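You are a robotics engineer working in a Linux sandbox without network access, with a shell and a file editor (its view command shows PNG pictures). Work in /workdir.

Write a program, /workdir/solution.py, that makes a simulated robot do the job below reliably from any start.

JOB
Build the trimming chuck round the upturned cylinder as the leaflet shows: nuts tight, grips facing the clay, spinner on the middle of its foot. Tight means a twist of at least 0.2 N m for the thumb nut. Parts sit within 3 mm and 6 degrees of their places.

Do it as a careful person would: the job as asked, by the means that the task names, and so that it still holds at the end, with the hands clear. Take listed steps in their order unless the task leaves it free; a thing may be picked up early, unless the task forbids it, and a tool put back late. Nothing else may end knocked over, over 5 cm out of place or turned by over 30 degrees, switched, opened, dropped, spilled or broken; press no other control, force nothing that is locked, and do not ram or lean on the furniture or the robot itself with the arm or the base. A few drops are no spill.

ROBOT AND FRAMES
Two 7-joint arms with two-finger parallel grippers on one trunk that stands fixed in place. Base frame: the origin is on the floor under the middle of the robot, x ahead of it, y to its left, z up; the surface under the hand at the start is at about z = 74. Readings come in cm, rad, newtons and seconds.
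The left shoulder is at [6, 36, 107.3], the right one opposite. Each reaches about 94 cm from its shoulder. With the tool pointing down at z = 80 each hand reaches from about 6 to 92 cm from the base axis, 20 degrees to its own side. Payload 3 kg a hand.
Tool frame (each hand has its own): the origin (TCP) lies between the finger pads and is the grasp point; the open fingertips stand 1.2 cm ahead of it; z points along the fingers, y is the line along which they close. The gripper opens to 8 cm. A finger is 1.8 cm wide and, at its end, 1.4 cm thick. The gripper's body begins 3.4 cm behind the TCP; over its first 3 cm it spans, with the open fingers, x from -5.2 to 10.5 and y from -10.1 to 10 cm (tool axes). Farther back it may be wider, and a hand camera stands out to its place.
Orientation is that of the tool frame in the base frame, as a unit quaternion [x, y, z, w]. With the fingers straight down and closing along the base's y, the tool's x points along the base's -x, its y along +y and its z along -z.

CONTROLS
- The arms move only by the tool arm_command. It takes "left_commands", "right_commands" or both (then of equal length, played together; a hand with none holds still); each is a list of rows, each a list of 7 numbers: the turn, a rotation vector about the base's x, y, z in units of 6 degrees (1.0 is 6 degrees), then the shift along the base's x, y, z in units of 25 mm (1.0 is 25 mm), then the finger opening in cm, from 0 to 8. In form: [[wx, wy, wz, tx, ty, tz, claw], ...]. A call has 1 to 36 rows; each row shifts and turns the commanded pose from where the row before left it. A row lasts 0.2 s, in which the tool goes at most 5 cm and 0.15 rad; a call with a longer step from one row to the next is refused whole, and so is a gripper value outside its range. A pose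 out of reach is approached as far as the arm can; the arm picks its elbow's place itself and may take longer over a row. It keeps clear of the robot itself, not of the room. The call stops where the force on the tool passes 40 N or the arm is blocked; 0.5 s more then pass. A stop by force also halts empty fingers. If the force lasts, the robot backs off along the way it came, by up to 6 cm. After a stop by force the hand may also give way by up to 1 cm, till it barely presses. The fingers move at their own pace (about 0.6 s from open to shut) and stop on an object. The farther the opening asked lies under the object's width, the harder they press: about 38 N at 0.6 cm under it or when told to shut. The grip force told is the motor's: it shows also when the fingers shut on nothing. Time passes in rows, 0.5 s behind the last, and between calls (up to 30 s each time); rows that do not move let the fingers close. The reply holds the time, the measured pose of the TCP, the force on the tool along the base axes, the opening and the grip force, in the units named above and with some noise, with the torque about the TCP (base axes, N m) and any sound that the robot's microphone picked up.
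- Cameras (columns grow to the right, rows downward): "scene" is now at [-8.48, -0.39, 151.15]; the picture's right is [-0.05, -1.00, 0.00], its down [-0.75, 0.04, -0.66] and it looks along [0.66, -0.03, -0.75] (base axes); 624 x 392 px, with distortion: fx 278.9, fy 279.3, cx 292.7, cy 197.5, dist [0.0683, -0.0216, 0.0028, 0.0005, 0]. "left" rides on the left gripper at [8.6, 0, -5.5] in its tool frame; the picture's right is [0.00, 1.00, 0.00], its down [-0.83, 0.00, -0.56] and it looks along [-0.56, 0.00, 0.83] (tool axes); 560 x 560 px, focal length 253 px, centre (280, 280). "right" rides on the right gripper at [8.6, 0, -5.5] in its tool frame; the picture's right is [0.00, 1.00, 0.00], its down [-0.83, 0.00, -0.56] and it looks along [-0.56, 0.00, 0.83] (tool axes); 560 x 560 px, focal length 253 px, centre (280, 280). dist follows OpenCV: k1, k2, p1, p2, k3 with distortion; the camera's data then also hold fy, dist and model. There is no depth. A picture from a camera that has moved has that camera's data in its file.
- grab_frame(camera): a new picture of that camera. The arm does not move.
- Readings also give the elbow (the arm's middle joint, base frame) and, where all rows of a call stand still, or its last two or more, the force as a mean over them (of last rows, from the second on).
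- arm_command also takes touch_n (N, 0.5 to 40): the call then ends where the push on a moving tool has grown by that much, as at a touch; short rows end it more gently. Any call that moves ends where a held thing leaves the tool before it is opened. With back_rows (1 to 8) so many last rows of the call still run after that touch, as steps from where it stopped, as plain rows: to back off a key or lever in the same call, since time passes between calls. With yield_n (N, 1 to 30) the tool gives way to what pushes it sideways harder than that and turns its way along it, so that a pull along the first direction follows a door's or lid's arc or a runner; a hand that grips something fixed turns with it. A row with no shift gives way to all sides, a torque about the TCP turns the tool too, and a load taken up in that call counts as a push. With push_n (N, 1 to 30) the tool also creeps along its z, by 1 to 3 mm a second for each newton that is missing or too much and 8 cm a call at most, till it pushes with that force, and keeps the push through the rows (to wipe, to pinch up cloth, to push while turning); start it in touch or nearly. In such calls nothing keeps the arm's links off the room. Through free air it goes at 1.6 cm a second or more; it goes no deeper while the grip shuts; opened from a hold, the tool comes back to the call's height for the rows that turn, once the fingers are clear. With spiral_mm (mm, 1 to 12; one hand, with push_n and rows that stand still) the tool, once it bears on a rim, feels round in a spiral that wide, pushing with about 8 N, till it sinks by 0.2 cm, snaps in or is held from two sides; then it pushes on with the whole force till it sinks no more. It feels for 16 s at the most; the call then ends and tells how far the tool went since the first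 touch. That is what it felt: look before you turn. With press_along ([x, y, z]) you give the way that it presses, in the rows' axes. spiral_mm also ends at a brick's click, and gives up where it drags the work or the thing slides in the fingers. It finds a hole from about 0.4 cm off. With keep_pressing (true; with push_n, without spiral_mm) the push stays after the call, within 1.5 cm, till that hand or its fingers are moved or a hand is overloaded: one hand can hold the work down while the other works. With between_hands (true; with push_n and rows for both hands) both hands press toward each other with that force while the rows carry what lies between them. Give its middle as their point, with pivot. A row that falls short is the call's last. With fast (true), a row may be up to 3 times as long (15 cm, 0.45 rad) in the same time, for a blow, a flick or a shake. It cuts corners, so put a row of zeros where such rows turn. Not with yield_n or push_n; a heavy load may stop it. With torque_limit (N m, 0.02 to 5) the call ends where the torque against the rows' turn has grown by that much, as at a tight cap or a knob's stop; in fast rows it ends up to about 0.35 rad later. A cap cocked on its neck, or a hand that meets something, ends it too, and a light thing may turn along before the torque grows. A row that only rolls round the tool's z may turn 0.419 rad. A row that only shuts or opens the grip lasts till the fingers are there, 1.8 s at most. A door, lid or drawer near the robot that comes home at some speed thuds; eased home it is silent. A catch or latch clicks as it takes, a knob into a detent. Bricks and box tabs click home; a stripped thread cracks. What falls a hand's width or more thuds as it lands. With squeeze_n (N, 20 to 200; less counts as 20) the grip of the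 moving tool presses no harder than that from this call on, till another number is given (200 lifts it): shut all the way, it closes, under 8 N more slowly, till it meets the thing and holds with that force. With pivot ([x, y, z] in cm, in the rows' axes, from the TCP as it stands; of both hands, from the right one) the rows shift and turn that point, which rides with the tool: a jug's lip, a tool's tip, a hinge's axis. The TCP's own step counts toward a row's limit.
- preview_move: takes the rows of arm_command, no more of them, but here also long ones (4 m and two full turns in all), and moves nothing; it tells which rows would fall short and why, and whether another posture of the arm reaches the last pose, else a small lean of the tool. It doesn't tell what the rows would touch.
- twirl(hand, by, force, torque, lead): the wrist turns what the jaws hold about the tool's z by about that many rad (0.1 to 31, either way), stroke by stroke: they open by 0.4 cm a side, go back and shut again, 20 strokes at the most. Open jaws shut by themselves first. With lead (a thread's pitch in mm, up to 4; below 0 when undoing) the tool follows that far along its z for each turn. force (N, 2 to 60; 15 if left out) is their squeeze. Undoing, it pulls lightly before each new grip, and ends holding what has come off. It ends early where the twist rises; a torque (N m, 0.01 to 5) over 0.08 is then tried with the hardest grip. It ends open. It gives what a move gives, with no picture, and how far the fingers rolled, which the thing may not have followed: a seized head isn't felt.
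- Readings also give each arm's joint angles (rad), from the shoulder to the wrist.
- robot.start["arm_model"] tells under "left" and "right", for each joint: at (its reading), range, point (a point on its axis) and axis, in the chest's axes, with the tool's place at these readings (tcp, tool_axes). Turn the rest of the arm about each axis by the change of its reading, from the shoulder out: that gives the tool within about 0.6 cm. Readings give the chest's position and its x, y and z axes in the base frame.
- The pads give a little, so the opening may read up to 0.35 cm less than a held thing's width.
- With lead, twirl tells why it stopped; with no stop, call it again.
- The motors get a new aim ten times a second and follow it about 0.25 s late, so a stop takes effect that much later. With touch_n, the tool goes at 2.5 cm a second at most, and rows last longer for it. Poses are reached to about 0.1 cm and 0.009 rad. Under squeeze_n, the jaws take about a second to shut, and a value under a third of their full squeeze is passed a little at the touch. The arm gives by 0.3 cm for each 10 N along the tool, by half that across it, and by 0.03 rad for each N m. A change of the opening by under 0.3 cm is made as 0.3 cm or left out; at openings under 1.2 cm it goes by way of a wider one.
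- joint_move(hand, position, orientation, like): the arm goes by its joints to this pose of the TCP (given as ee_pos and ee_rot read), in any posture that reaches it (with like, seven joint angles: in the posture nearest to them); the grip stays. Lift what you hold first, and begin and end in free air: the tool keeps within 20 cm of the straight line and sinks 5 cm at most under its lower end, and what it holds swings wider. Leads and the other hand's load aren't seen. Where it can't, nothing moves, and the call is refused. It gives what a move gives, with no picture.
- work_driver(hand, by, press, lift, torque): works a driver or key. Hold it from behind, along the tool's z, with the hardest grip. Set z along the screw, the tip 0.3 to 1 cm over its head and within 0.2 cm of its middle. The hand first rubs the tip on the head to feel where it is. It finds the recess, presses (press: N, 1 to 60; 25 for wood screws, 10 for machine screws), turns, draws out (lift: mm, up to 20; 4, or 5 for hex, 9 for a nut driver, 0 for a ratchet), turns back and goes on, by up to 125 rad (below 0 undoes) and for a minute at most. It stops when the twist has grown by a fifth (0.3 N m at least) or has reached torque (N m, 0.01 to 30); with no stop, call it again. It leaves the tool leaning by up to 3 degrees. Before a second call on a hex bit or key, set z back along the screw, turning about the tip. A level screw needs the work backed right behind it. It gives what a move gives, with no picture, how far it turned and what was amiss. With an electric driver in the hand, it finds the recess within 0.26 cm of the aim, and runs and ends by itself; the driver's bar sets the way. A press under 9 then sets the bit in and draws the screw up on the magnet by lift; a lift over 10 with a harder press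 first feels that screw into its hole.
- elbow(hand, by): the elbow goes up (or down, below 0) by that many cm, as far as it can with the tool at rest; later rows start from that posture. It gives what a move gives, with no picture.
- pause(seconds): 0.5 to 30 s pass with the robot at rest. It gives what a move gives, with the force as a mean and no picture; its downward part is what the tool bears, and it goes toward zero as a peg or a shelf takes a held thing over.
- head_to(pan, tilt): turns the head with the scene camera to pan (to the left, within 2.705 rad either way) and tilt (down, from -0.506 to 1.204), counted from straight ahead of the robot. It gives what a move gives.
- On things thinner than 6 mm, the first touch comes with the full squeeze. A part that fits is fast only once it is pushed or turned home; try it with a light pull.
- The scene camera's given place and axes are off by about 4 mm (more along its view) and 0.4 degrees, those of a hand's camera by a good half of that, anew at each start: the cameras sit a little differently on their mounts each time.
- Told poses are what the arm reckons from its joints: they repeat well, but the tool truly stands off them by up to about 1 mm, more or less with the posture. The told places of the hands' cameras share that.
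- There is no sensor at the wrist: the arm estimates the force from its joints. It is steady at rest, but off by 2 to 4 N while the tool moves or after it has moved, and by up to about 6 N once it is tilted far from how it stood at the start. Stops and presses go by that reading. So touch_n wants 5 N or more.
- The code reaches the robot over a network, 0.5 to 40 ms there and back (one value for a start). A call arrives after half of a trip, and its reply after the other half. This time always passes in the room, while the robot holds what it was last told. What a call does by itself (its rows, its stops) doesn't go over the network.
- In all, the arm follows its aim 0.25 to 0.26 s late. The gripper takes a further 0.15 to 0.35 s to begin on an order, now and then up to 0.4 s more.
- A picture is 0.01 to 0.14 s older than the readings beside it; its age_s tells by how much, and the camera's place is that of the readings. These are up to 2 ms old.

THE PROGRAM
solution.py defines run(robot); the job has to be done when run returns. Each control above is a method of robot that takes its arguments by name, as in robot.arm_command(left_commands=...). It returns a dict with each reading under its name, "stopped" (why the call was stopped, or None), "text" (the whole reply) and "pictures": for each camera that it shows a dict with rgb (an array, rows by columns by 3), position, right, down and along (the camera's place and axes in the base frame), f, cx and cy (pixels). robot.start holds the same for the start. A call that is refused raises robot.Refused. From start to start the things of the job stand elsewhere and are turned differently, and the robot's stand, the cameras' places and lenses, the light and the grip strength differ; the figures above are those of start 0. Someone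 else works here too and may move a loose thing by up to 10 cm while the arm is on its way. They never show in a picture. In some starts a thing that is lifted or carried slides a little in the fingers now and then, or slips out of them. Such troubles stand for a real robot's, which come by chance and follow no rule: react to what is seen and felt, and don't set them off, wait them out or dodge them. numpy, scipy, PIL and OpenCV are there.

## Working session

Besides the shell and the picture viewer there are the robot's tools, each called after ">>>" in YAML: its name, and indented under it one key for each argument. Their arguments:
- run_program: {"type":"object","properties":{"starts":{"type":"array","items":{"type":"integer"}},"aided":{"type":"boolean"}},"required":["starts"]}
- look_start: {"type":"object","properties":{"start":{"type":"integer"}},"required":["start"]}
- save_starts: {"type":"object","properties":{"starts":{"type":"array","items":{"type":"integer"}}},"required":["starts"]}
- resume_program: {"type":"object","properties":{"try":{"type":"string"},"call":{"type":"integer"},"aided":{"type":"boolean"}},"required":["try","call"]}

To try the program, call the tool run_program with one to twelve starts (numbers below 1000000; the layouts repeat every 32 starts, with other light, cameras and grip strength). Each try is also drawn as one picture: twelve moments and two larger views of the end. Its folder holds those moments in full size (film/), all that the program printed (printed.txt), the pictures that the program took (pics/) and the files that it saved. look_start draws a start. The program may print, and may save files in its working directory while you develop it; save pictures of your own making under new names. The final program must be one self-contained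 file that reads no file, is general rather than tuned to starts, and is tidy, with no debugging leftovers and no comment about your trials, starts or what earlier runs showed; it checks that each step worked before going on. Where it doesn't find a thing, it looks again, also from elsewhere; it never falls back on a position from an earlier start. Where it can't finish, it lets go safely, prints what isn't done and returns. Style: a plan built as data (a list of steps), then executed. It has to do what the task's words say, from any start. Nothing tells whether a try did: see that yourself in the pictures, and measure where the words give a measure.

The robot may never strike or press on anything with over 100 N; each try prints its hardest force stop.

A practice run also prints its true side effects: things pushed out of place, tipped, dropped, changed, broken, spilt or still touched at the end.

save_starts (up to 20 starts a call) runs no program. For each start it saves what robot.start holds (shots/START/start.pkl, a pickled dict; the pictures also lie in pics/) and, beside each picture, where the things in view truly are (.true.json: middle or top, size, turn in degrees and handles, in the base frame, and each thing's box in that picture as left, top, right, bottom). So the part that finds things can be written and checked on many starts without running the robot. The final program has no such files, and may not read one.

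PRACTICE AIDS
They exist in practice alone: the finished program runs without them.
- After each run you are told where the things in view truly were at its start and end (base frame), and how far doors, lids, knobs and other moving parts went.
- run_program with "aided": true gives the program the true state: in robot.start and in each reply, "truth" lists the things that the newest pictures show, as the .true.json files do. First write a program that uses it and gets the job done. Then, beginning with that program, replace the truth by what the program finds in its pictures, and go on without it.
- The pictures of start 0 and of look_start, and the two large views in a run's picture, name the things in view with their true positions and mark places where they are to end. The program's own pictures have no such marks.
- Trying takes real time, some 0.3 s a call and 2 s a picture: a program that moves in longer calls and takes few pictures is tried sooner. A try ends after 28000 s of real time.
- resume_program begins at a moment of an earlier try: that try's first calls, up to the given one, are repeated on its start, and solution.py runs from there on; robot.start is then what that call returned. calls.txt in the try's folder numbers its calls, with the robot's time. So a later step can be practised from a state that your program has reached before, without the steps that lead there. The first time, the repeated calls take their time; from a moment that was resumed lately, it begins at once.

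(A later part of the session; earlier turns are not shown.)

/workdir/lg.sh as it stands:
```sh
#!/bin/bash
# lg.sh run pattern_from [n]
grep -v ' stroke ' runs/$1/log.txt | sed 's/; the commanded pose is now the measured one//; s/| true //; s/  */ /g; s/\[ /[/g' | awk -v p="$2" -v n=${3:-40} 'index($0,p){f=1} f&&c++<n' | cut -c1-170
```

>>> run_program:
  starts: [122,96,97,98,100,101,102,103,104,105,106,107]

```text
start 122: the program ran to its end; ended at 1565 s after 854 calls; force stops 0; side effects: none; picture: runs/039_start122/film.png
truly, at the start (base frame, cm): chuck plate middle [68.4, 0.9, 76.6], turned -90.0 degrees; chuck slider middle [44.1, 31.0, 74.9], turned 29.0 degrees; chuck rod middle [81.0, 36.0, 77.9], turned -90.0 degrees; rubber grip middle [65.6, -17.9, 75.9], turned 27.0 degrees; chuck slider middle [71.0, 29.5, 75.8], turned 0.0 degrees; chuck rod middle [81.0, 29.5, 77.9], turned -90.0 degrees; rubber grip middle [60.8, -23.6, 75.9], turned 118.0 degrees; chuck slider middle [93.9, 33.7, 74.9], turned 120.0 degrees; chuck rod middle [81.0, 23.0, 77.9], turned -90.0 degrees; rubber grip middle [82.9, -30.5, 75.9], turned 174.0 degrees; rim cushion middle [80.0, -22.2, 75.4], turned -169.0 degrees; leather-hard cylinder middle [69.8, -41.2, 76.7], turned 176.0 degrees; trimming spinner middle [71.5, -28.5, 75.6], turned -90.0 degrees; thumb nut middle [54.6, 22.2, 74.7], turned 12.0 degrees; thumb nut middle [73.6, 46.4, 74.7], turned -178.0 degrees; thumb nut middle [59.4, 29.7, 75.6], turned -19.0 degrees
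truly, at the end (base frame, cm): chuck plate middle [68.4, 0.9, 76.6], turned -90.0 degrees; chuck slider middle [64.7, 7.2, 77.1], turned 120.0 degrees; chuck rod middle [73.9, 0.9, 79.2], turned -90.0 degrees; rubber grip middle [66.0, 4.9, 81.8], turned 120.0 degrees; chuck slider middle [75.8, 0.9, 77.1], turned 0.0 degrees; chuck rod middle [65.7, -3.7, 79.2], turned -120.0 degrees; rubber grip middle [73.2, 0.9, 81.8], turned 0.0 degrees; chuck slider middle [64.7, -5.5, 77.1], turned -120.0 degrees; chuck rod middle [65.7, 5.5, 79.2], turned -60.0 degrees; rubber grip middle [66.1, -3.1, 81.8], turned -120.0 degrees; rim cushion middle [68.4, 0.9, 76.7], turned -169.0 degrees; leather-hard cylinder middle [68.4, 0.9, 81.4], turned -171.0 degrees; trimming spinner middle [68.4, 1.0, 86.4], turned -87.0 degrees; thumb nut middle [63.7, -7.3, 78.7], turned -157.0 degrees; thumb nut middle [63.7, 9.0, 78.7], turned 119.0 degrees; thumb nut middle [77.8, 0.9, 78.7], turned -36.0 degrees
t 1565 calls 854 pics 118 real 2700 cpu 81 elbow -48.62

start 96: the program ran to its end; ended at 1563 s after 905 calls; force stops 0; side effects: none; picture: runs/039_start96/film.png
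truly, at the start (base frame, cm): chuck plate middle [69.5, 2.0, 76.6], turned -93.0 degrees; chuck slider middle [52.2, 39.7, 74.9], turned 20.0 degrees; chuck rod middle [81.0, 36.0, 77.9], turned -90.0 degrees; rubber grip middle [50.9, -24.8, 75.0], turned 141.0 degrees; chuck slider middle [71.0, 29.5, 75.8], turned 0.0 degrees; chuck rod middle [81.0, 29.5, 77.9], turned -90.0 degrees; rubber grip middle [77.6, -16.0, 75.9], turned -37.0 degrees; chuck slider middle [81.2, 42.5, 75.4], turned 104.0 degrees; chuck rod middle [81.0, 23.0, 77.9], turned -90.0 degrees; rubber grip middle [51.0, -32.8, 75.0], turned 37.0 degrees; rim cushion middle [84.4, -32.0, 75.4], turned -67.0 degrees; leather-hard cylinder middle [66.3, -15.3, 79.1], turned -120.0 degrees; trimming spinner middle [71.2, -28.2, 75.6], turned -90.0 degrees; thumb nut middle [50.8, 17.4, 74.7], turned 109.0 degrees; thumb nut middle [66.6, 17.8, 75.0], turned 137.0 degrees; thumb nut middle [73.8, 44.3, 74.7], turned 75.0 degrees
truly, at the end (base frame, cm): chuck plate middle [69.6, 2.0, 76.6], turned -93.0 degrees; chuck slider middle [65.5, -4.2, 77.1], turned -123.0 degrees; chuck rod middle [75.0, 1.7, 79.2], turned -94.0 degrees; rubber grip middle [67.0, -1.9, 81.8], turned -123.0 degrees; chuck slider middle [77.0, 1.6, 77.1], turned -4.0 degrees; chuck rod middle [66.6, -2.5, 79.2], turned -123.0 degrees; rubber grip middle [74.3, 1.8, 81.8], turned -4.0 degrees; chuck slider middle [66.2, 8.6, 77.1], turned 117.0 degrees; chuck rod middle [67.2, 6.8, 79.2], turned -63.0 degrees; rubber grip middle [67.5, 6.2, 81.8], turned 117.0 degrees; rim cushion middle [69.6, 2.0, 76.7], turned -10.0 degrees; leather-hard cylinder middle [69.6, 2.0, 81.4], turned -117.0 degrees; trimming spinner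 middle [69.6, 2.0, 86.4], turned -92.0 degrees; thumb nut middle [78.9, 1.5, 78.7], turned 172.0 degrees; thumb nut middle [64.4, -5.9, 78.7], turned 89.0 degrees; thumb nut middle [65.3, 10.4, 78.7], turned 75.0 degrees
mount a slider: the slider is not where it was
t 1563 calls 905 pics 115 real 2766 cpu 73 elbow -44.3

start 97: the program ran to its end; ended at 1833 s after 1022 calls; force stops 0; side effects: none; picture: runs/039_start97/film.png
truly, at the start (base frame, cm): chuck plate middle [70.3, 4.0, 76.6], turned -88.0 degrees; chuck slider middle [91.2, 38.5, 74.9], turned 44.0 degrees; chuck rod middle [81.0, 36.0, 77.9], turned -90.0 degrees; rubber grip middle [70.9, -35.2, 75.5], turned 125.0 degrees; chuck slider middle [71.0, 29.5, 75.8], turned 0.0 degrees; chuck rod middle [81.0, 29.5, 77.9], turned -90.0 degrees; rubber grip middle [77.5, -11.9, 75.5], turned -167.0 degrees; chuck slider middle [65.3, 23.8, 75.8], turned -13.0 degrees; chuck rod middle [81.0, 23.0, 77.9], turned -90.0 degrees; rubber grip middle [75.5, -35.4, 75.5], turned 90.0 degrees; rim cushion middle [55.6, -39.6, 74.5], turned -23.0 degrees; leather-hard cylinder middle [62.6, -27.5, 79.1], turned 84.0 degrees; trimming spinner middle [71.5, -28.5, 75.6], turned -90.0 degrees; thumb nut middle [68.5, 44.4, 74.7], turned -175.0 degrees; thumb nut middle [79.3, 43.5, 74.7], turned -75.0 degrees; thumb nut middle [51.6, 29.5, 74.7], turned -136.0 degrees
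truly, at the end (base frame, cm): chuck plate middle [70.2, 4.1, 76.6], turned -89.0 degrees; chuck slider middle [66.6, -2.2, 77.1], turned -120.0 degrees; rubber grip middle [74.9, 4.2, 81.8], turned 0.0 degrees; chuck slider middle [77.6, 4.2, 77.1], turned 0.0 degrees; rubber grip middle [67.9, 0.1, 81.8], turned -120.0 degrees; chuck slider middle [66.4, 10.5, 77.1], turned 120.0 degrees; rubber grip middle [67.8, 8.2, 81.8], turned 120.0 degrees; rim cushion middle [70.1, 4.1, 76.7], turned 56.0 degrees; leather-hard cylinder middle [70.1, 4.1, 81.4], turned 87.0 degrees; trimming spinner middle [70.2, 4.1, 86.4], turned -90.0 degrees; thumb nut middle [65.5, -4.0, 78.7], turned 121.0 degrees; thumb nut middle [65.4, 12.2, 78.7], turned -71.0 degrees; thumb nut middle [79.6, 4.2, 78.7], turned 135.0 degrees; trimming board middle [71.0, -23.5, 74.4], turned -90.0 degrees
mount a nut: the left arm did not get there: stopped in row 5 (left hand): the held thing left the tool; the commanded pose is now the measured one
mount a nut: the nut is not where it was
mount a nut: the nut is not where it was
mount a nut: the nut is not where it was
mount a nut: the nut is not where it was
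mount a nut: the nut is not where it was
mount a nut: the nut is not where it was
mount a nut: the nut is not where it was
mount a nut: the nut is not where it was
mount a grip: the grip has shifted too far in the fingers
mount a grip: the right arm did not get there: stopped in row 8 (right hand): the held thing left the tool; the commanded pose is now the measured one
t 1833 calls 1022 pics 147 real 2987 cpu 186 elbow -48.29

start 98: the program ran to its end; ended at 1544 s after 888 calls; force stops 0; side effects: none; picture: runs/039_start98/film.png
truly, at the start (base frame, cm): chuck plate middle [66.4, 9.0, 76.6], turned -98.0 degrees; chuck slider middle [89.8, 34.2, 74.9], turned 29.0 degrees; chuck rod middle [76.0, 41.0, 77.9], turned -90.0 degrees; rubber grip middle [64.2, -15.4, 75.9], turned 155.0 degrees; chuck slider middle [66.0, 34.5, 75.8], turned 0.0 degrees; chuck rod middle [76.0, 34.5, 77.9], turned -90.0 degrees; rubber grip middle [55.3, -15.5, 75.9], turned 132.0 degrees; chuck slider middle [65.8, 50.8, 74.9], turned -179.0 degrees; chuck rod middle [76.0, 28.0, 77.9], turned -90.0 degrees; rubber grip middle [39.9, -12.0, 75.0], turned 52.0 degrees; rim cushion middle [82.0, -31.2, 74.5], turned -10.0 degrees; leather-hard cylinder middle [76.6, -18.0, 79.1], turned -101.0 degrees; trimming spinner middle [65.4, -23.3, 75.6], turned -86.0 degrees; thumb nut middle [73.1, 46.5, 75.2], turned 174.0 degrees; thumb nut middle [49.6, 33.9, 74.7], turned 56.0 degrees; thumb nut middle [69.3, 29.7, 75.6], turned 40.0 degrees
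truly, at the end (base frame, cm): chuck plate middle [66.5, 9.0, 76.6], turned -99.0 degrees; chuck slider middle [61.9, 3.2, 77.1], turned -129.0 degrees; chuck rod middle [71.8, 8.2, 79.2], turned -99.0 degrees; rubber grip middle [64.8, 13.3, 81.8], turned 111.0 degrees; chuck slider middle [73.8, 7.8, 77.1], turned -9.0 degrees; chuck rod middle [63.1, 4.7, 79.2], turned -129.0 degrees; rubber grip middle [71.1, 8.3, 81.8], turned -9.0 degrees; chuck slider middle [63.8, 15.8, 77.1], turned 111.0 degrees; chuck rod middle [64.6, 14.0, 79.2], turned -69.0 degrees; rubber grip middle [63.5, 5.3, 81.8], turned -129.0 degrees; rim cushion middle [66.5, 9.0, 76.7], turned -20.0 degrees; leather-hard cylinder middle [66.4, 9.0, 81.4], turned -110.0 degrees; trimming spinner middle [66.4, 9.0, 86.4], turned -80.0 degrees; thumb nut middle [60.6, 1.7, 78.7], turned 148.0 degrees; thumb nut middle [63.1, 17.8, 78.7], turned -9.0 degrees; thumb nut middle [75.8, 7.5, 78.7], turned 160.0 degrees
mount a slider: the slider is not where it was
t 1544 calls 888 pics 114 real 2537 cpu 103 elbow -41.3

start 100: the program ran to its end; ended at 1625 s after 938 calls; force stops 0; side effects: none; picture: runs/039_start100/film.png
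truly, at the start (base frame, cm): chuck plate middle [65.5, 13.0, 76.6], turned -90.0 degrees; chuck slider middle [46.1, 47.4, 74.9], turned 36.0 degrees; chuck rod middle [76.0, 46.0, 77.9], turned -90.0 degrees; rubber grip middle [40.9, -21.0, 75.0], turned -36.0 degrees; chuck slider middle [66.0, 39.5, 75.8], turned 0.0 degrees; chuck rod middle [76.0, 39.5, 77.9], turned -90.0 degrees; rubber grip middle [58.9, -2.0, 75.6], turned -63.0 degrees; chuck slider middle [65.8, 45.9, 75.8], turned -47.0 degrees; chuck rod middle [76.0, 33.0, 77.9], turned -90.0 degrees; rubber grip middle [66.4, -32.3, 75.0], turned 136.0 degrees; rim cushion middle [56.9, -13.2, 75.4], turned -88.0 degrees; leather-hard cylinder middle [86.7, -18.2, 76.7], turned 92.0 degrees; trimming spinner middle [66.5, -18.5, 75.6], turned -90.0 degrees; thumb nut middle [88.5, 45.1, 74.7], turned -19.0 degrees; thumb nut middle [44.3, 40.5, 74.7], turned -177.0 degrees; thumb nut middle [61.9, 57.3, 74.7], turned -168.0 degrees
truly, at the end (base frame, cm): chuck plate middle [65.5, 13.1, 76.6], turned -90.0 degrees; chuck slider middle [72.9, 13.1, 77.1], turned 0.0 degrees; chuck rod middle [62.7, 8.4, 79.2], turned -120.0 degrees; chuck slider middle [61.7, 19.5, 77.1], turned 120.0 degrees; chuck rod middle [70.9, 13.1, 79.2], turned -90.0 degrees; rubber grip middle [63.1, 9.0, 81.8], turned -120.0 degrees; chuck slider middle [61.7, 6.7, 77.1], turned -120.0 degrees; chuck rod middle [62.7, 17.8, 79.2], turned -60.0 degrees; rubber grip middle [63.1, 17.2, 81.8], turned 120.0 degrees; rim cushion middle [65.5, 13.1, 76.7], turned -84.0 degrees; leather-hard cylinder middle [65.4, 13.1, 81.4], turned -9.0 degrees; trimming spinner middle [65.4, 13.1, 86.4], turned -89.0 degrees; thumb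 nut middle [60.7, 5.0, 78.7], turned -59.0 degrees; thumb nut middle [74.9, 13.1, 78.7], turned 135.0 degrees; thumb nut middle [60.8, 21.2, 78.7], turned -144.0 degrees; trimming board middle [66.0, -13.5, 74.4], turned -90.0 degrees
mount a cylinder: the right arm did not get there: stopped in row 5 (right hand): the held thing left the tool; the commanded pose is now the measured one
t 1625 calls 938 pics 120 real 2757 cpu 97 elbow -40.79

start 101: the program ran to its end; ended at 1525 s after 839 calls; force stops 0; side effects: none; picture: runs/039_start101/film.png
truly, at the start (base frame, cm): chuck plate middle [65.3, 1.9, 76.6], turned -85.0 degrees; chuck slider middle [54.9, 40.7, 75.7], turned 99.0 degrees; chuck rod middle [76.0, 36.0, 77.9], turned -90.0 degrees; rubber grip middle [59.4, -31.4, 75.9], turned -105.0 degrees; chuck slider middle [66.0, 29.5, 75.8], turned 0.0 degrees; chuck rod middle [76.0, 29.5, 77.9], turned -90.0 degrees; rubber grip middle [58.2, -15.5, 75.9], turned -75.0 degrees; chuck slider middle [76.6, 46.8, 74.9], turned 82.0 degrees; chuck rod middle [76.0, 23.0, 77.9], turned -90.0 degrees; rubber grip middle [75.5, -32.7, 75.9], turned -77.0 degrees; rim cushion middle [46.8, -18.5, 74.5], turned -91.0 degrees; leather-hard cylinder middle [70.8, -17.1, 79.1], turned 142.0 degrees; trimming spinner middle [66.5, -28.5, 75.6], turned -90.0 degrees; thumb nut middle [68.8, 41.5, 75.2], turned -91.0 degrees; thumb nut middle [44.9, 30.5, 74.7], turned 148.0 degrees; thumb nut middle [85.9, 37.1, 74.7], turned 108.0 degrees
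truly, at the end (base frame, cm): chuck plate middle [65.3, 2.0, 76.6], turned -85.0 degrees; chuck slider middle [62.2, -4.7, 77.1], turned -115.0 degrees; chuck rod middle [62.3, 6.3, 79.2], turned -55.0 degrees; rubber grip middle [62.7, 5.8, 81.8], turned 125.0 degrees; chuck slider middle [72.8, 2.6, 77.1], turned 5.0 degrees; chuck rod middle [63.1, -2.9, 79.2], turned -115.0 degrees; rubber grip middle [70.1, 2.4, 81.8], turned 5.0 degrees; chuck slider middle [61.2, 8.0, 77.1], turned 125.0 degrees; chuck rod middle [70.8, 2.4, 79.2], turned -175.0 degrees; rubber grip middle [63.4, -2.3, 81.8], turned -115.0 degrees; rim cushion middle [65.3, 1.9, 76.7], turned 3.0 degrees; leather-hard cylinder middle [65.4, 2.0, 81.4], turned 137.0 degrees; trimming spinner middle [65.4, 2.0, 86.4], turned -87.0 degrees; thumb nut middle [61.3, -6.5, 78.7], turned -79.0 degrees; thumb nut middle [74.7, 2.8, 78.7], turned 114.0 degrees; thumb nut middle [60.0, 9.7, 78.7], turned 126.0 degrees
t 1525 calls 839 pics 112 real 2617 cpu 140 elbow -45.51

start 102: the program ran to its end; ended at 1708 s after 967 calls; force stops 0; side effects: none; picture: runs/039_start102/film.png
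truly, at the start (base frame, cm): chuck plate middle [64.4, 16.5, 76.6], turned -88.0 degrees; chuck slider middle [67.3, 50.6, 75.8], turned 167.0 degrees; chuck rod middle [76.0, 51.0, 77.9], turned -90.0 degrees; rubber grip middle [47.9, -22.4, 75.0], turned -8.0 degrees; chuck slider middle [66.0, 44.5, 75.8], turned 0.0 degrees; chuck rod middle [76.0, 44.5, 77.9], turned -90.0 degrees; rubber grip middle [73.0, -25.9, 75.0], turned -144.0 degrees; chuck slider middle [48.5, 35.4, 74.9], turned -7.0 degrees; chuck rod middle [76.0, 38.0, 77.9], turned -90.0 degrees; rubber grip middle [80.6, -16.4, 75.6], turned 139.0 degrees; rim cushion middle [41.8, -5.8, 74.5], turned 36.0 degrees; leather-hard cylinder middle [64.8, -3.6, 79.1], turned -163.0 degrees; trimming spinner middle [66.5, -13.5, 75.6], turned -90.0 degrees; thumb nut middle [67.2, 31.6, 74.7], turned -101.0 degrees; thumb nut middle [74.5, 60.0, 74.7], turned 25.0 degrees; thumb nut middle [45.9, 30.7, 74.7], turned 75.0 degrees
truly, at the end (base frame, cm): chuck plate middle [64.3, 16.6, 76.6], turned -88.0 degrees; chuck slider middle [60.4, 22.8, 77.1], turned 122.0 degrees; chuck rod middle [61.5, 21.1, 79.2], turned -58.0 degrees; chuck rod middle [61.8, 11.8, 79.2], turned -118.0 degrees; rubber grip middle [62.2, 12.4, 81.8], turned -118.0 degrees; chuck slider middle [60.9, 10.0, 77.1], turned -118.0 degrees; rubber grip middle [61.8, 20.5, 81.8], turned 122.0 degrees; rim cushion middle [64.3, 16.5, 76.7], turned 124.0 degrees; leather-hard cylinder middle [64.4, 16.6, 81.4], turned -149.0 degrees; trimming spinner middle [64.3, 16.6, 86.4], turned -86.0 degrees; thumb nut middle [59.3, 24.6, 78.7], turned -170.0 degrees; thumb nut middle [59.9, 8.3, 78.7], turned -17.0 degrees; thumb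 nut middle [73.7, 17.0, 78.7], turned 34.0 degrees; trimming board middle [66.0, -8.5, 74.4], turned -90.0 degrees; slider board middle [66.0, 44.5, 75.3], turned -90.0 degrees
mount a grip: the right arm did not get there: stopped in row 3 (right hand): the held thing left the tool; the commanded pose is now the measured one
t 1708 calls 967 pics 120 real 2903 cpu 132 elbow -36.8

start 103: the program ran to its end; ended at 1704 s after 906 calls; force stops 0; side effects: none; picture: runs/039_start103/film.png
truly, at the start (base frame, cm): chuck plate middle [72.3, 4.1, 76.6], turned -94.0 degrees; chuck slider middle [53.2, 18.3, 74.9], turned 25.0 degrees; chuck rod middle [81.0, 36.0, 77.9], turned -90.0 degrees; rubber grip middle [79.8, -33.3, 75.9], turned -84.0 degrees; chuck slider middle [71.0, 29.5, 75.8], turned 0.0 degrees; chuck rod middle [81.0, 29.5, 77.9], turned -90.0 degrees; rubber grip middle [72.9, -11.1, 75.0], turned 2.0 degrees; chuck slider middle [72.1, 44.6, 74.9], turned 148.0 degrees; chuck rod middle [81.0, 23.0, 77.9], turned -90.0 degrees; rubber grip middle [79.5, -10.8, 75.2], turned -1.0 degrees; rim cushion middle [64.5, -16.5, 75.4], turned 158.0 degrees; leather-hard cylinder middle [53.2, -35.4, 78.2], turned -148.0 degrees; trimming spinner middle [71.5, -28.5, 75.6], turned -90.0 degrees; thumb nut middle [64.0, 21.7, 75.6], turned -109.0 degrees; thumb nut middle [92.6, 42.3, 74.7], turned 99.0 degrees; thumb nut middle [54.8, 43.2, 74.7], turned 68.0 degrees
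truly, at the end (base frame, cm): chuck plate middle [70.7, 6.3, 76.6], turned -88.0 degrees; chuck slider middle [67.2, -0.2, 77.1], turned -118.0 degrees; rubber grip middle [75.5, 6.5, 81.8], turned 2.0 degrees; chuck slider middle [78.1, 6.6, 77.1], turned 2.0 degrees; rubber grip middle [68.2, 10.3, 81.8], turned 122.0 degrees; chuck slider middle [66.8, 12.6, 77.1], turned 122.0 degrees; rubber grip middle [68.5, 2.2, 81.8], turned -118.0 degrees; rim cushion middle [70.7, 6.4, 76.7], turned -124.0 degrees; leather-hard cylinder middle [70.8, 6.3, 81.4], turned -145.0 degrees; trimming spinner middle [70.8, 6.3, 86.4], turned -88.0 degrees; thumb nut middle [65.7, 14.3, 78.7], turned -140.0 degrees; thumb nut middle [66.3, -2.0, 78.7], turned 87.0 degrees; thumb nut middle [80.1, 6.7, 78.7], turned 26.0 degrees; trimming board middle [71.1, -23.1, 74.4], turned -90.0 degrees
mount a spinner: the spinner is not where it was
t 1704 calls 906 pics 122 real 2899 cpu 120 elbow -42.9

start 104: the program ran to its end; ended at 1477 s after 806 calls; force stops 0; side effects: none; picture: runs/039_start104/film.png
truly, at the start (base frame, cm): chuck plate middle [65.5, -7.0, 76.6], turned -90.0 degrees; chuck slider middle [67.8, 31.9, 75.5], turned -128.0 degrees; chuck rod middle [76.0, 26.0, 77.9], turned -90.0 degrees; rubber grip middle [70.5, -53.1, 75.0], turned -173.0 degrees; chuck slider middle [66.0, 19.5, 75.8], turned 0.0 degrees; chuck rod middle [76.0, 19.5, 77.9], turned -90.0 degrees; rubber grip middle [60.3, -36.1, 75.9], turned -5.0 degrees; chuck slider middle [46.3, 18.7, 74.9], turned 94.0 degrees; chuck rod middle [76.0, 13.0, 77.9], turned -90.0 degrees; rubber grip middle [55.0, -49.9, 75.0], turned -126.0 degrees; rim cushion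 middle [78.7, -39.4, 75.4], turned -23.0 degrees; leather-hard cylinder middle [76.2, -23.2, 79.1], turned 73.0 degrees; trimming spinner middle [66.5, -38.5, 75.6], turned -90.0 degrees; thumb nut middle [63.3, 7.2, 74.7], turned -179.0 degrees; thumb nut middle [45.5, 34.4, 74.7], turned 80.0 degrees; thumb nut middle [81.9, 35.2, 74.7], turned -4.0 degrees
truly, at the end (base frame, cm): chuck plate middle [65.5, -6.9, 76.6], turned -90.0 degrees; chuck slider middle [61.8, -13.3, 77.1], turned -120.0 degrees; chuck rod middle [71.0, -6.9, 79.2], turned -90.0 degrees; rubber grip middle [63.2, -2.9, 81.8], turned 119.0 degrees; chuck slider middle [61.9, -0.6, 77.1], turned 119.0 degrees; chuck rod middle [62.9, -11.6, 79.2], turned -30.0 degrees; rubber grip middle [70.3, -6.9, 81.8], turned 0.0 degrees; chuck slider middle [73.0, -6.9, 77.1], turned 0.0 degrees; chuck rod middle [62.9, -2.3, 79.2], turned -151.0 degrees; rubber grip middle [63.2, -11.0, 81.8], turned -120.0 degrees; rim cushion middle [65.6, -7.0, 76.7], turned -23.0 degrees; leather-hard cylinder middle [65.6, -6.9, 81.4], turned 73.0 degrees; trimming spinner middle [65.6, -6.9, 86.4], turned -89.0 degrees; thumb nut middle [74.9, -7.0, 78.7], turned 63.0 degrees; thumb nut middle [60.9, 1.2, 78.7], turned 76.0 degrees; thumb nut middle [60.8, -15.0, 78.7], turned -56.0 degrees
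t 1477 calls 806 pics 106 real 2440 cpu 78 elbow -41.51

start 105: the program ran to its end; ended at 1770 s after 1039 calls; force stops 0; side effects: none; picture: runs/039_start105/film.png
truly, at the start (base frame, cm): chuck plate middle [71.7, 17.7, 76.6], turned -96.0 degrees; chuck slider middle [46.8, 50.4, 74.9], turned 6.0 degrees; chuck rod middle [79.7, 50.4, 77.9], turned -91.0 degrees; rubber grip middle [86.6, -14.8, 75.2], turned 113.0 degrees; chuck slider middle [69.6, 44.0, 75.8], turned -1.0 degrees; chuck rod middle [79.6, 43.9, 77.9], turned -91.0 degrees; rubber grip middle [77.7, -13.6, 75.9], turned 112.0 degrees; chuck slider middle [85.4, 45.3, 75.4], turned 147.0 degrees; chuck rod middle [79.5, 37.4, 77.9], turned -91.0 degrees; rubber grip middle [79.1, -2.6, 75.9], turned -50.0 degrees; rim cushion middle [57.5, -19.5, 75.3], turned -133.0 degrees; leather-hard cylinder middle [54.7, -5.5, 78.7], turned -27.0 degrees; trimming spinner middle [71.5, -13.5, 75.6], turned -90.0 degrees; thumb nut middle [75.3, 58.8, 74.7], turned -10.0 degrees; thumb nut middle [51.4, 42.7, 74.7], turned -159.0 degrees; thumb nut middle [59.2, 46.6, 75.6], turned 145.0 degrees
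truly, at the end (base frame, cm): chuck plate middle [71.7, 17.7, 76.6], turned -96.0 degrees; chuck slider middle [68.6, 24.4, 77.1], turned 115.0 degrees; rubber grip middle [69.0, 13.9, 81.8], turned -125.0 degrees; chuck slider middle [79.1, 17.0, 77.1], turned -5.0 degrees; chuck rod middle [77.1, 17.2, 79.2], turned -95.0 degrees; rubber grip middle [69.8, 22.0, 81.8], turned 115.0 degrees; chuck rod middle [69.5, 22.6, 79.2], turned -65.0 degrees; rubber grip middle [76.4, 17.2, 81.8], turned -5.0 degrees; rim cushion middle [71.6, 17.8, 76.7], turned -11.0 degrees; leather-hard cylinder middle [71.7, 17.8, 81.4], turned -33.0 degrees; trimming spinner middle [71.6, 17.6, 86.4], turned -95.0 degrees; thumb nut middle [66.2, 10.1, 78.7], turned -57.0 degrees; thumb nut middle [81.0, 16.8, 78.7], turned 173.0 degrees; thumb nut middle [67.8, 26.3, 78.7], turned 148.0 degrees; trimming board middle [71.0, -8.5, 74.4], turned -90.0 degrees
mount a slider: the slider is not where it was
t 1770 calls 1039 pics 125 real 2890 cpu 156 elbow -36.92

start 106: the program ran to its end; ended at 1449 s after 801 calls; force stops 0; side effects: none; picture: runs/039_start106/film.png
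truly, at the start (base frame, cm): chuck plate middle [65.8, -0.6, 76.6], turned -89.0 degrees; chuck slider middle [47.2, 9.0, 74.9], turned 132.0 degrees; chuck rod middle [76.0, 31.0, 77.9], turned -90.0 degrees; rubber grip middle [60.3, -17.0, 75.6], turned -66.0 degrees; chuck slider middle [66.0, 24.5, 75.8], turned 0.0 degrees; chuck rod middle [76.0, 24.5, 77.9], turned -90.0 degrees; rubber grip middle [61.4, -46.7, 75.0], turned -168.0 degrees; chuck slider middle [64.4, 15.0, 75.8], turned -14.0 degrees; chuck rod middle [76.0, 18.0, 77.9], turned -90.0 degrees; rubber grip middle [40.3, -25.2, 75.0], turned 172.0 degrees; rim cushion middle [57.2, -39.6, 75.2], turned -99.0 degrees; leather-hard cylinder middle [78.6, -32.5, 79.1], turned 155.0 degrees; trimming spinner middle [66.5, -33.5, 75.6], turned -90.0 degrees; thumb nut middle [64.9, 33.5, 75.6], turned 24.0 degrees; thumb nut middle [61.2, 43.0, 74.7], turned -8.0 degrees; thumb nut middle [71.4, 41.0, 74.7], turned -31.0 degrees
truly, at the end (base frame, cm): chuck plate middle [65.7, -0.6, 76.6], turned -90.0 degrees; chuck slider middle [62.0, 5.8, 77.1], turned 120.0 degrees; chuck rod middle [71.1, -0.5, 79.2], turned -90.0 degrees; rubber grip middle [63.5, -4.6, 81.8], turned -120.0 degrees; chuck slider middle [73.1, -0.5, 77.1], turned 0.0 degrees; chuck rod middle [63.1, -5.2, 79.2], turned -120.0 degrees; rubber grip middle [63.4, 3.5, 81.8], turned 120.0 degrees; chuck slider middle [62.1, -7.0, 77.1], turned -120.0 degrees; chuck rod middle [63.0, 4.1, 79.2], turned -60.0 degrees; rim cushion middle [65.8, -0.6, 76.7], turned -142.0 degrees; leather-hard cylinder middle [65.8, -0.6, 81.4], turned 155.0 degrees; trimming spinner middle [65.8, -0.6, 86.4], turned -89.0 degrees; thumb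 nut middle [61.1, -8.7, 78.7], turned -16.0 degrees; thumb nut middle [75.1, -0.5, 78.7], turned -39.0 degrees; thumb nut middle [61.0, 7.6, 78.7], turned -27.0 degrees; trimming board middle [66.0, -28.5, 74.4], turned -90.0 degrees
t 1449 calls 801 pics 105 real 2481 cpu 66 elbow -48.8

start 107: the program ran to its end; ended at 1593 s after 926 calls; force stops 0; side effects: none; picture: runs/039_start107/film.png
truly, at the start (base frame, cm): chuck plate middle [70.2, 20.5, 76.6], turned -89.0 degrees; chuck slider middle [67.6, 57.1, 75.5], turned 71.0 degrees; chuck rod middle [81.0, 51.0, 77.9], turned -90.0 degrees; rubber grip middle [78.2, 1.5, 75.9], turned -146.0 degrees; chuck slider middle [71.0, 44.5, 75.8], turned 0.0 degrees; chuck rod middle [81.0, 44.5, 77.9], turned -90.0 degrees; rubber grip middle [60.3, -15.3, 75.9], turned 1.0 degrees; chuck slider middle [72.1, 36.3, 75.8], turned 162.0 degrees; chuck rod middle [81.0, 38.0, 77.9], turned -90.0 degrees; rubber grip middle [52.3, -1.6, 75.0], turned 103.0 degrees; rim cushion middle [81.7, -8.3, 75.4], turned -161.0 degrees; leather-hard cylinder middle [80.3, -17.4, 79.1], turned -91.0 degrees; trimming spinner middle [71.5, -13.5, 75.6], turned -90.0 degrees; thumb nut middle [51.5, 30.6, 74.7], turned 83.0 degrees; thumb nut middle [62.8, 47.3, 75.6], turned 5.0 degrees; thumb nut middle [50.6, 57.3, 74.7], turned 170.0 degrees
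truly, at the end (base frame, cm): chuck plate middle [70.1, 20.5, 76.6], turned -89.0 degrees; chuck slider middle [66.4, 26.8, 77.1], turned 121.0 degrees; rubber grip middle [67.8, 24.5, 81.8], turned 121.0 degrees; chuck slider middle [77.6, 20.6, 77.1], turned 1.0 degrees; rubber grip middle [67.9, 16.4, 81.8], turned -119.0 degrees; chuck slider middle [66.6, 14.1, 77.1], turned -119.0 degrees; chuck rod middle [75.6, 20.5, 79.2], turned -89.0 degrees; rubber grip middle [74.9, 20.5, 81.8], turned 1.0 degrees; rim cushion middle [70.1, 20.6, 76.7], turned -160.0 degrees; leather-hard cylinder middle [70.2, 20.6, 81.4], turned -52.0 degrees; trimming spinner middle [70.1, 20.5, 86.4], turned -43.0 degrees; thumb nut middle [79.5, 20.6, 78.7], turned 69.0 degrees; thumb nut middle [65.6, 12.3, 78.7], turned -16.0 degrees; thumb nut middle [65.3, 28.6, 78.7], turned 116.0 degrees; trimming board middle [71.0, -8.5, 74.4], turned -90.0 degrees
mount a slider: the left arm did not get there: stopped in row 6 (left hand): the held thing left the tool; the commanded pose is now the measured one
mount a nut: the left arm did not get there: stopped in row 5 (left hand): the held thing left the tool; the commanded pose is now the measured one
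t 1593 calls 926 pics 119 real 2582 cpu 115 elbow -37.31
```

```bash
cd /workdir; grep -h '] lag' runs/039_*/log.txt | awk '{print $NF}' | tr '\n' ' '; echo; grep -h '] pressed' runs/039_*/log.txt | sed 's/.*pressed//; s/  */ /g' | tr '\n' ';'; echo; ./lg.sh 039_start97 'held thing left' 48 | grep -v '] plate' | cut -c1-130
```

```text
24 24 23 24 24 23 23 23 24 23 24 24 24 22 24 24 24 24 24 24 23 24 23 23 25 23 23 22 24 0 21 23 23 24 25 23 24 
 1.85 [-1.6 -2.9 20.3] ; 1.88 [-2.8 -4.4 21.7] ; 2.07 [ 1.8 -1.5 2.9] ; 2.08 [-1.3 -5.2 19.9] ; 2.08 [-3.3 -6.4 22.2] ; 2.16 [ 2.7 -2.6 2.3] ; 2.48 [-1.7 -1.4 20.6] ; 2.17 [-4.2 -0.9 21.7] ; 2.06 [0.5 0.3 1.6] ; 2.04 [-4.7 -3.7 19.6] ; 3.0 [-2.1 -1.5 19.2] ; 2.18 [-2.6 0.9 1.4] ; 2.05 [-0.8 0.1 1.7] ; 2.14 [0.6 1.1 2.3] ; 2.2 [0.4 0.2 2. ] ; 2.26 [ 0.4 -1.3 4. ] ; 2.17 [ 0.2 -0.6 3.3] ; 2.08 [ 1.1 -0.9 4. ] ; 2.32 [-3.2 -2.8 22.5] ; 2.08 [ 0.7 -1.3 2.6] ; 2.31 [-0.2 -0.7 3.5] ; 2.1 [ 0.6 -1.7 3.2] ; 2.71 [ 0.4 -1.5 2.9] ; 2.12 [-1.8 0.9 18.6] ; 2.1 [-5.5 -3.2 20.7] ; 2.48 [ 0.7 -0.3 2.1] ; 2.09 [ 0.3 -1.3 3.1] ; 2.17 [-5.4 -2.2 22.1] ; 2.21 [-6.5 -2.6 23. ] ; 2.11 [0.4 0.7 3.3] ; 2.2 [-5.8 0.1 24.1] ; 2.5 [-5.9 -1.3 23.2] ; 2.24 [-0.8 -0.8 2.5] ; 2.12 [-3.2 -4. 22.1] ; 2.18 [-0.9 -3.6 23.7] ; 2.13 [1.2 0.7 3.5] ;
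[269s c169 p38] STOP stopped in row 5 (left hand): the held thing left the tool 
[269s c169 p38] !!! mount a nut: the left arm did not get there: stopped in row 5 (left hand): the held thing left the tool 
[277s c176 p40] follow nut 0.29 0.05 2.04 | at [51.52 29.69 74.74] yaw -10 tilt 0
[277s c176 p40] !!! mount a nut: the nut is not where it was 
[284s c182 p42] follow nut 0.24 0.02 1.13 | at [51.53 29.7 74.74] yaw -10 tilt 0
[284s c182 p42] !!! mount a nut: the nut is not where it was 
[292s c188 p44] follow nut 0.35 0.06 0.87 | at [51.49 29.69 74.74] yaw -10 tilt 0
[292s c188 p44] !!! mount a nut: the nut is not where it was 
[298s c194 p46] follow nut 0.27 0.05 0.83 | at [51.52 29.69 74.74] yaw -11 tilt 0
[298s c194 p46] !!! mount a nut: the nut is not where it was 
[306s c200 p48] follow nut 0.26 0.05 1.5 | at [51.51 29.66 74.74] yaw 26 tilt 0
[306s c200 p48] !!! mount a nut: the nut is not where it was 
[313s c206 p50] follow nut 0.25 0.03 0.26 | at [51.54 29.67 74.74] yaw -10 tilt 0
[313s c206 p50] !!! mount a nut: the nut is not where it was 
[320s c212 p52] follow nut 0.27 0.02 1.05 | at [51.52 29.69 74.74] yaw -10 tilt 0
[320s c212 p52] !!! mount a nut: the nut is not where it was 
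[327s c218 p54] follow nut 0.28 0.04 0.36 | at [51.52 29.7 74.74] yaw -11 tilt 0
[327s c218 p54] !!! mount a nut: the nut is not where it was 
[335s c224 p56] follow nut 0.62 0.03 0.05 | at [51.55 29.66 74.74] yaw -11 tilt 0
[335s c224 p56] move nut left True 1.6 lean 8 8 open 4.3 
[336s c226 p57] follow nut 0.76 0.03 0.03 | at [51.52 29.69 74.74] yaw 25 tilt 0
[347s c235 p57] gripped 2.45 [-0.3 -1.3 2.5] 
[347s c236 p58] record 0.96 0.77 [0.18 0.02 -0.12] [-0.11 -0.03 -0.17] | at [51.53 29.67 74.74] yaw 25 tilt 0
[353s c239 p59] load [0.85 0.86 0.95 0.86 0.95] [0. 0. -0.] [-0. 0. -0.] | at [79.74 4.31 83.1 ] yaw -34 tilt 0
[360s c244 p59] touch -0.02 [1.4 -0.7 -1.8] [-0.02 0. ] 
[365s c249 p60] home nut 0.81 [-0.07 0.03 0.02] [-0.01 -0.25 1.58] | at [79.66 4.37 79.37] yaw -33 tilt 0
[365s c249 p60] ===== tighten a nut 0 
[365s c249 p60] strokes left 8 96 
[370s c251 p61] gauge 0.87 [-0.01 0. 0.54] | at [79.7 4.38 79.29] yaw 2 tilt 0
[614s c365 p62] gauge 0.85 [-0.01 0. -0.05] | at [79.76 4.34 78.71] yaw 10 tilt 0
[614s c365 p62] strokes left 8 24 
[617s c367 p63] gauge 0.75 [-0.01 -0. -0.06] | at [79.75 4.35 78.66] yaw 10 tilt 0
[630s c378 p64] gauge 0.96 [-0. 0. -0.07] | at [79.75 4.37 78.68] yaw 9 tilt 0
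[630s c378 p64] lag 23 
[630s c378 p64] ===== mount a nut 120 
[634s c380 p65] follow nut 0.97 0.03 7.65 | at [79.34 43.56 74.74] yaw 16 tilt 0
[634s c380 p65] move nut left True 0.9 lean 0 0 open 4.3 
[635s c382 p66] follow nut 0.95 0.01 1.52 | at [79.33 43.57 74.74] yaw 15 tilt 0
[645s c390 p66] gripped 2.45 [0.1 -2.5 -0.2] 
[645s c391 p67] record 1.06 0.68 [0.1 0.01 -0.06] [0.22 -1.02 -0.15] | at [79.36 43.59 74.74] yaw 15 tilt 0
[651s c394 p68] load [0.94 0.99 0.94 0.99 0.94] [0. 0. 0.] [0. -0. -0.] | at [65.43 12.15 83.09] yaw 49 tilt 0
```

View /workdir/runs/039_start97/film.png

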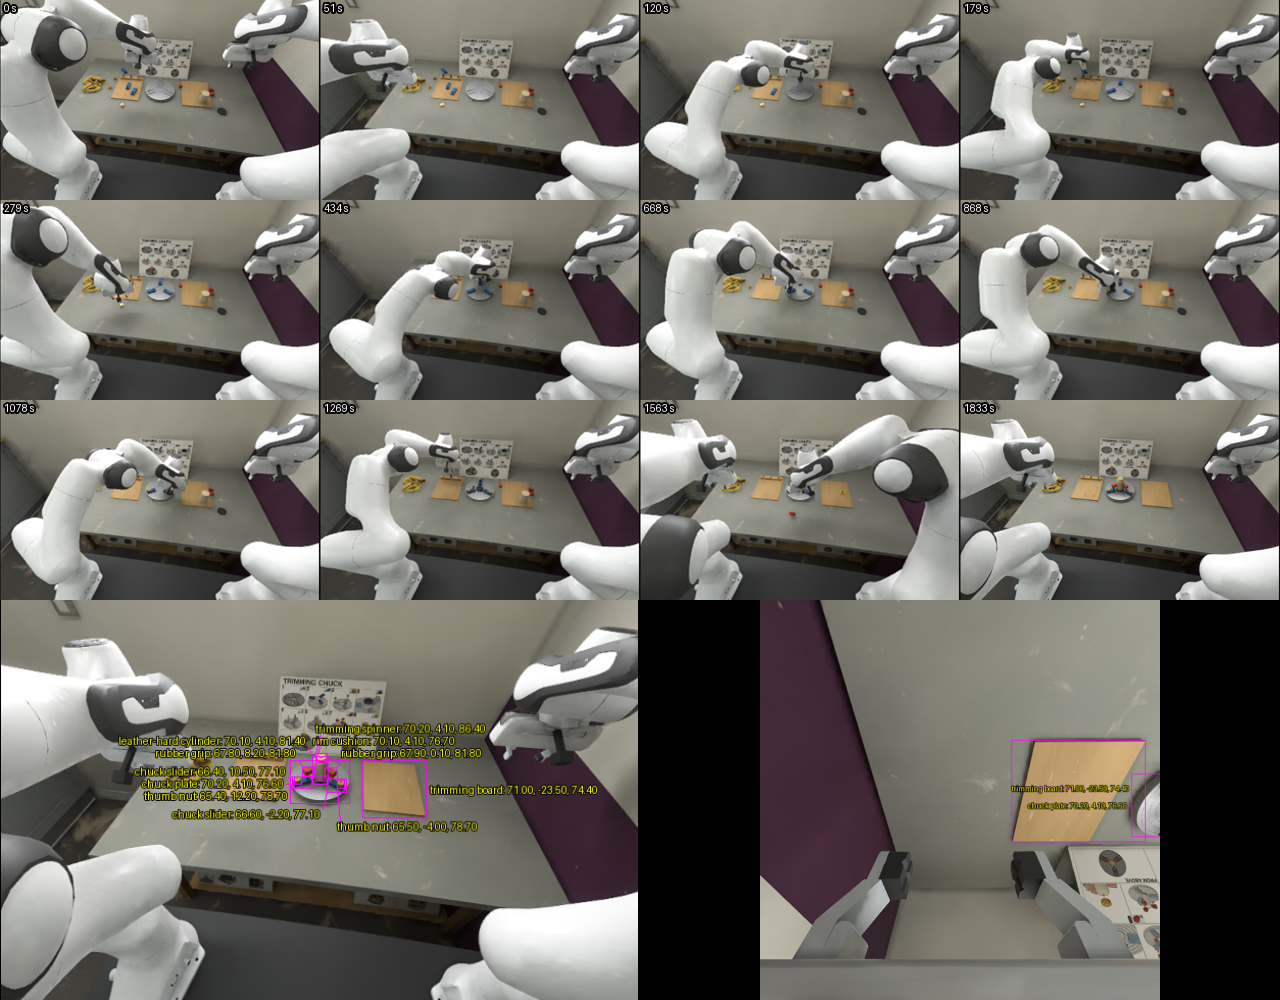

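```bash
cd /workdir; ls; ls src; wc -l src/*.py; cat final.sh
```

```text
__pycache__
a1.py
a2.py
a3.py
a4.py
base.py
build.sh
c1.py
c2.py
c3.py
dev.py
dev_034.py
drag_exp.txt
e1.py
e2.py
e3.py
e4.py
e5.py
e6.py
ed.py
exp2.txt
exp3.txt
final.sh
flip_exp.txt
lg.sh
m1.py
m2.py
m3.py
mont.py
mounts.pkl
p1.py
pics
planner_fishing.bak
q5.npy
runs
shots
solution.py
src
start0
t1.py
t10.py
t11.py
t12.py
t13.py
t14.py
t15.py
t16.py
t2.py
t3.py
t4.py
t5.py
t6.py
t7.py
t8.py
t9.py
tab.py
u1.py
u2.py
u3.py
u4.py
u5.py
u6.py
u7.py
u8.py
u9.py
v
w1.py
w2.py
w3.py
w4.py
w5.py
w6.py
w7.py
w8.py
x1.py
x2.py
x3.py
x4.py
x5.py
y1.py
y10.py
y11.py
y12.py
y2.py
y3.py
y4.py
y5.py
y6.py
y7.py
y8.py
y9.py
z1.py
z2.py
z3.py
z4.py
z5.py
10_geometry.py
20_things.py
30_vision.py
40_world.py
50_arm.py
60_planner.py
70_plan.py
80_job.py
90_dev.py
   206 src/10_geometry.py
   127 src/20_things.py
   288 src/30_vision.py
   305 src/40_world.py
   138 src/50_arm.py
   320 src/60_planner.py
    28 src/70_plan.py
   562 src/80_job.py
    45 src/90_dev.py
  2019 total
#!/bin/bash
# ./final.sh -> solution.py without the development aids
cd /workdir; python3 - <<'PY'
import glob, re
parts = [open(f).read().strip('\n') for f in sorted(glob.glob('src/[0-8]*.py'))]
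text = '\n\n\n'.join(parts) + '\n'
text = ''.join(l for l in text.splitlines(True) if not re.match(r'\s*note\(', l))
open('solution.py', 'w').write(text)
PY
python3 -m py_compile solution.py && wc -l solution.py && md5sum solution.py
```

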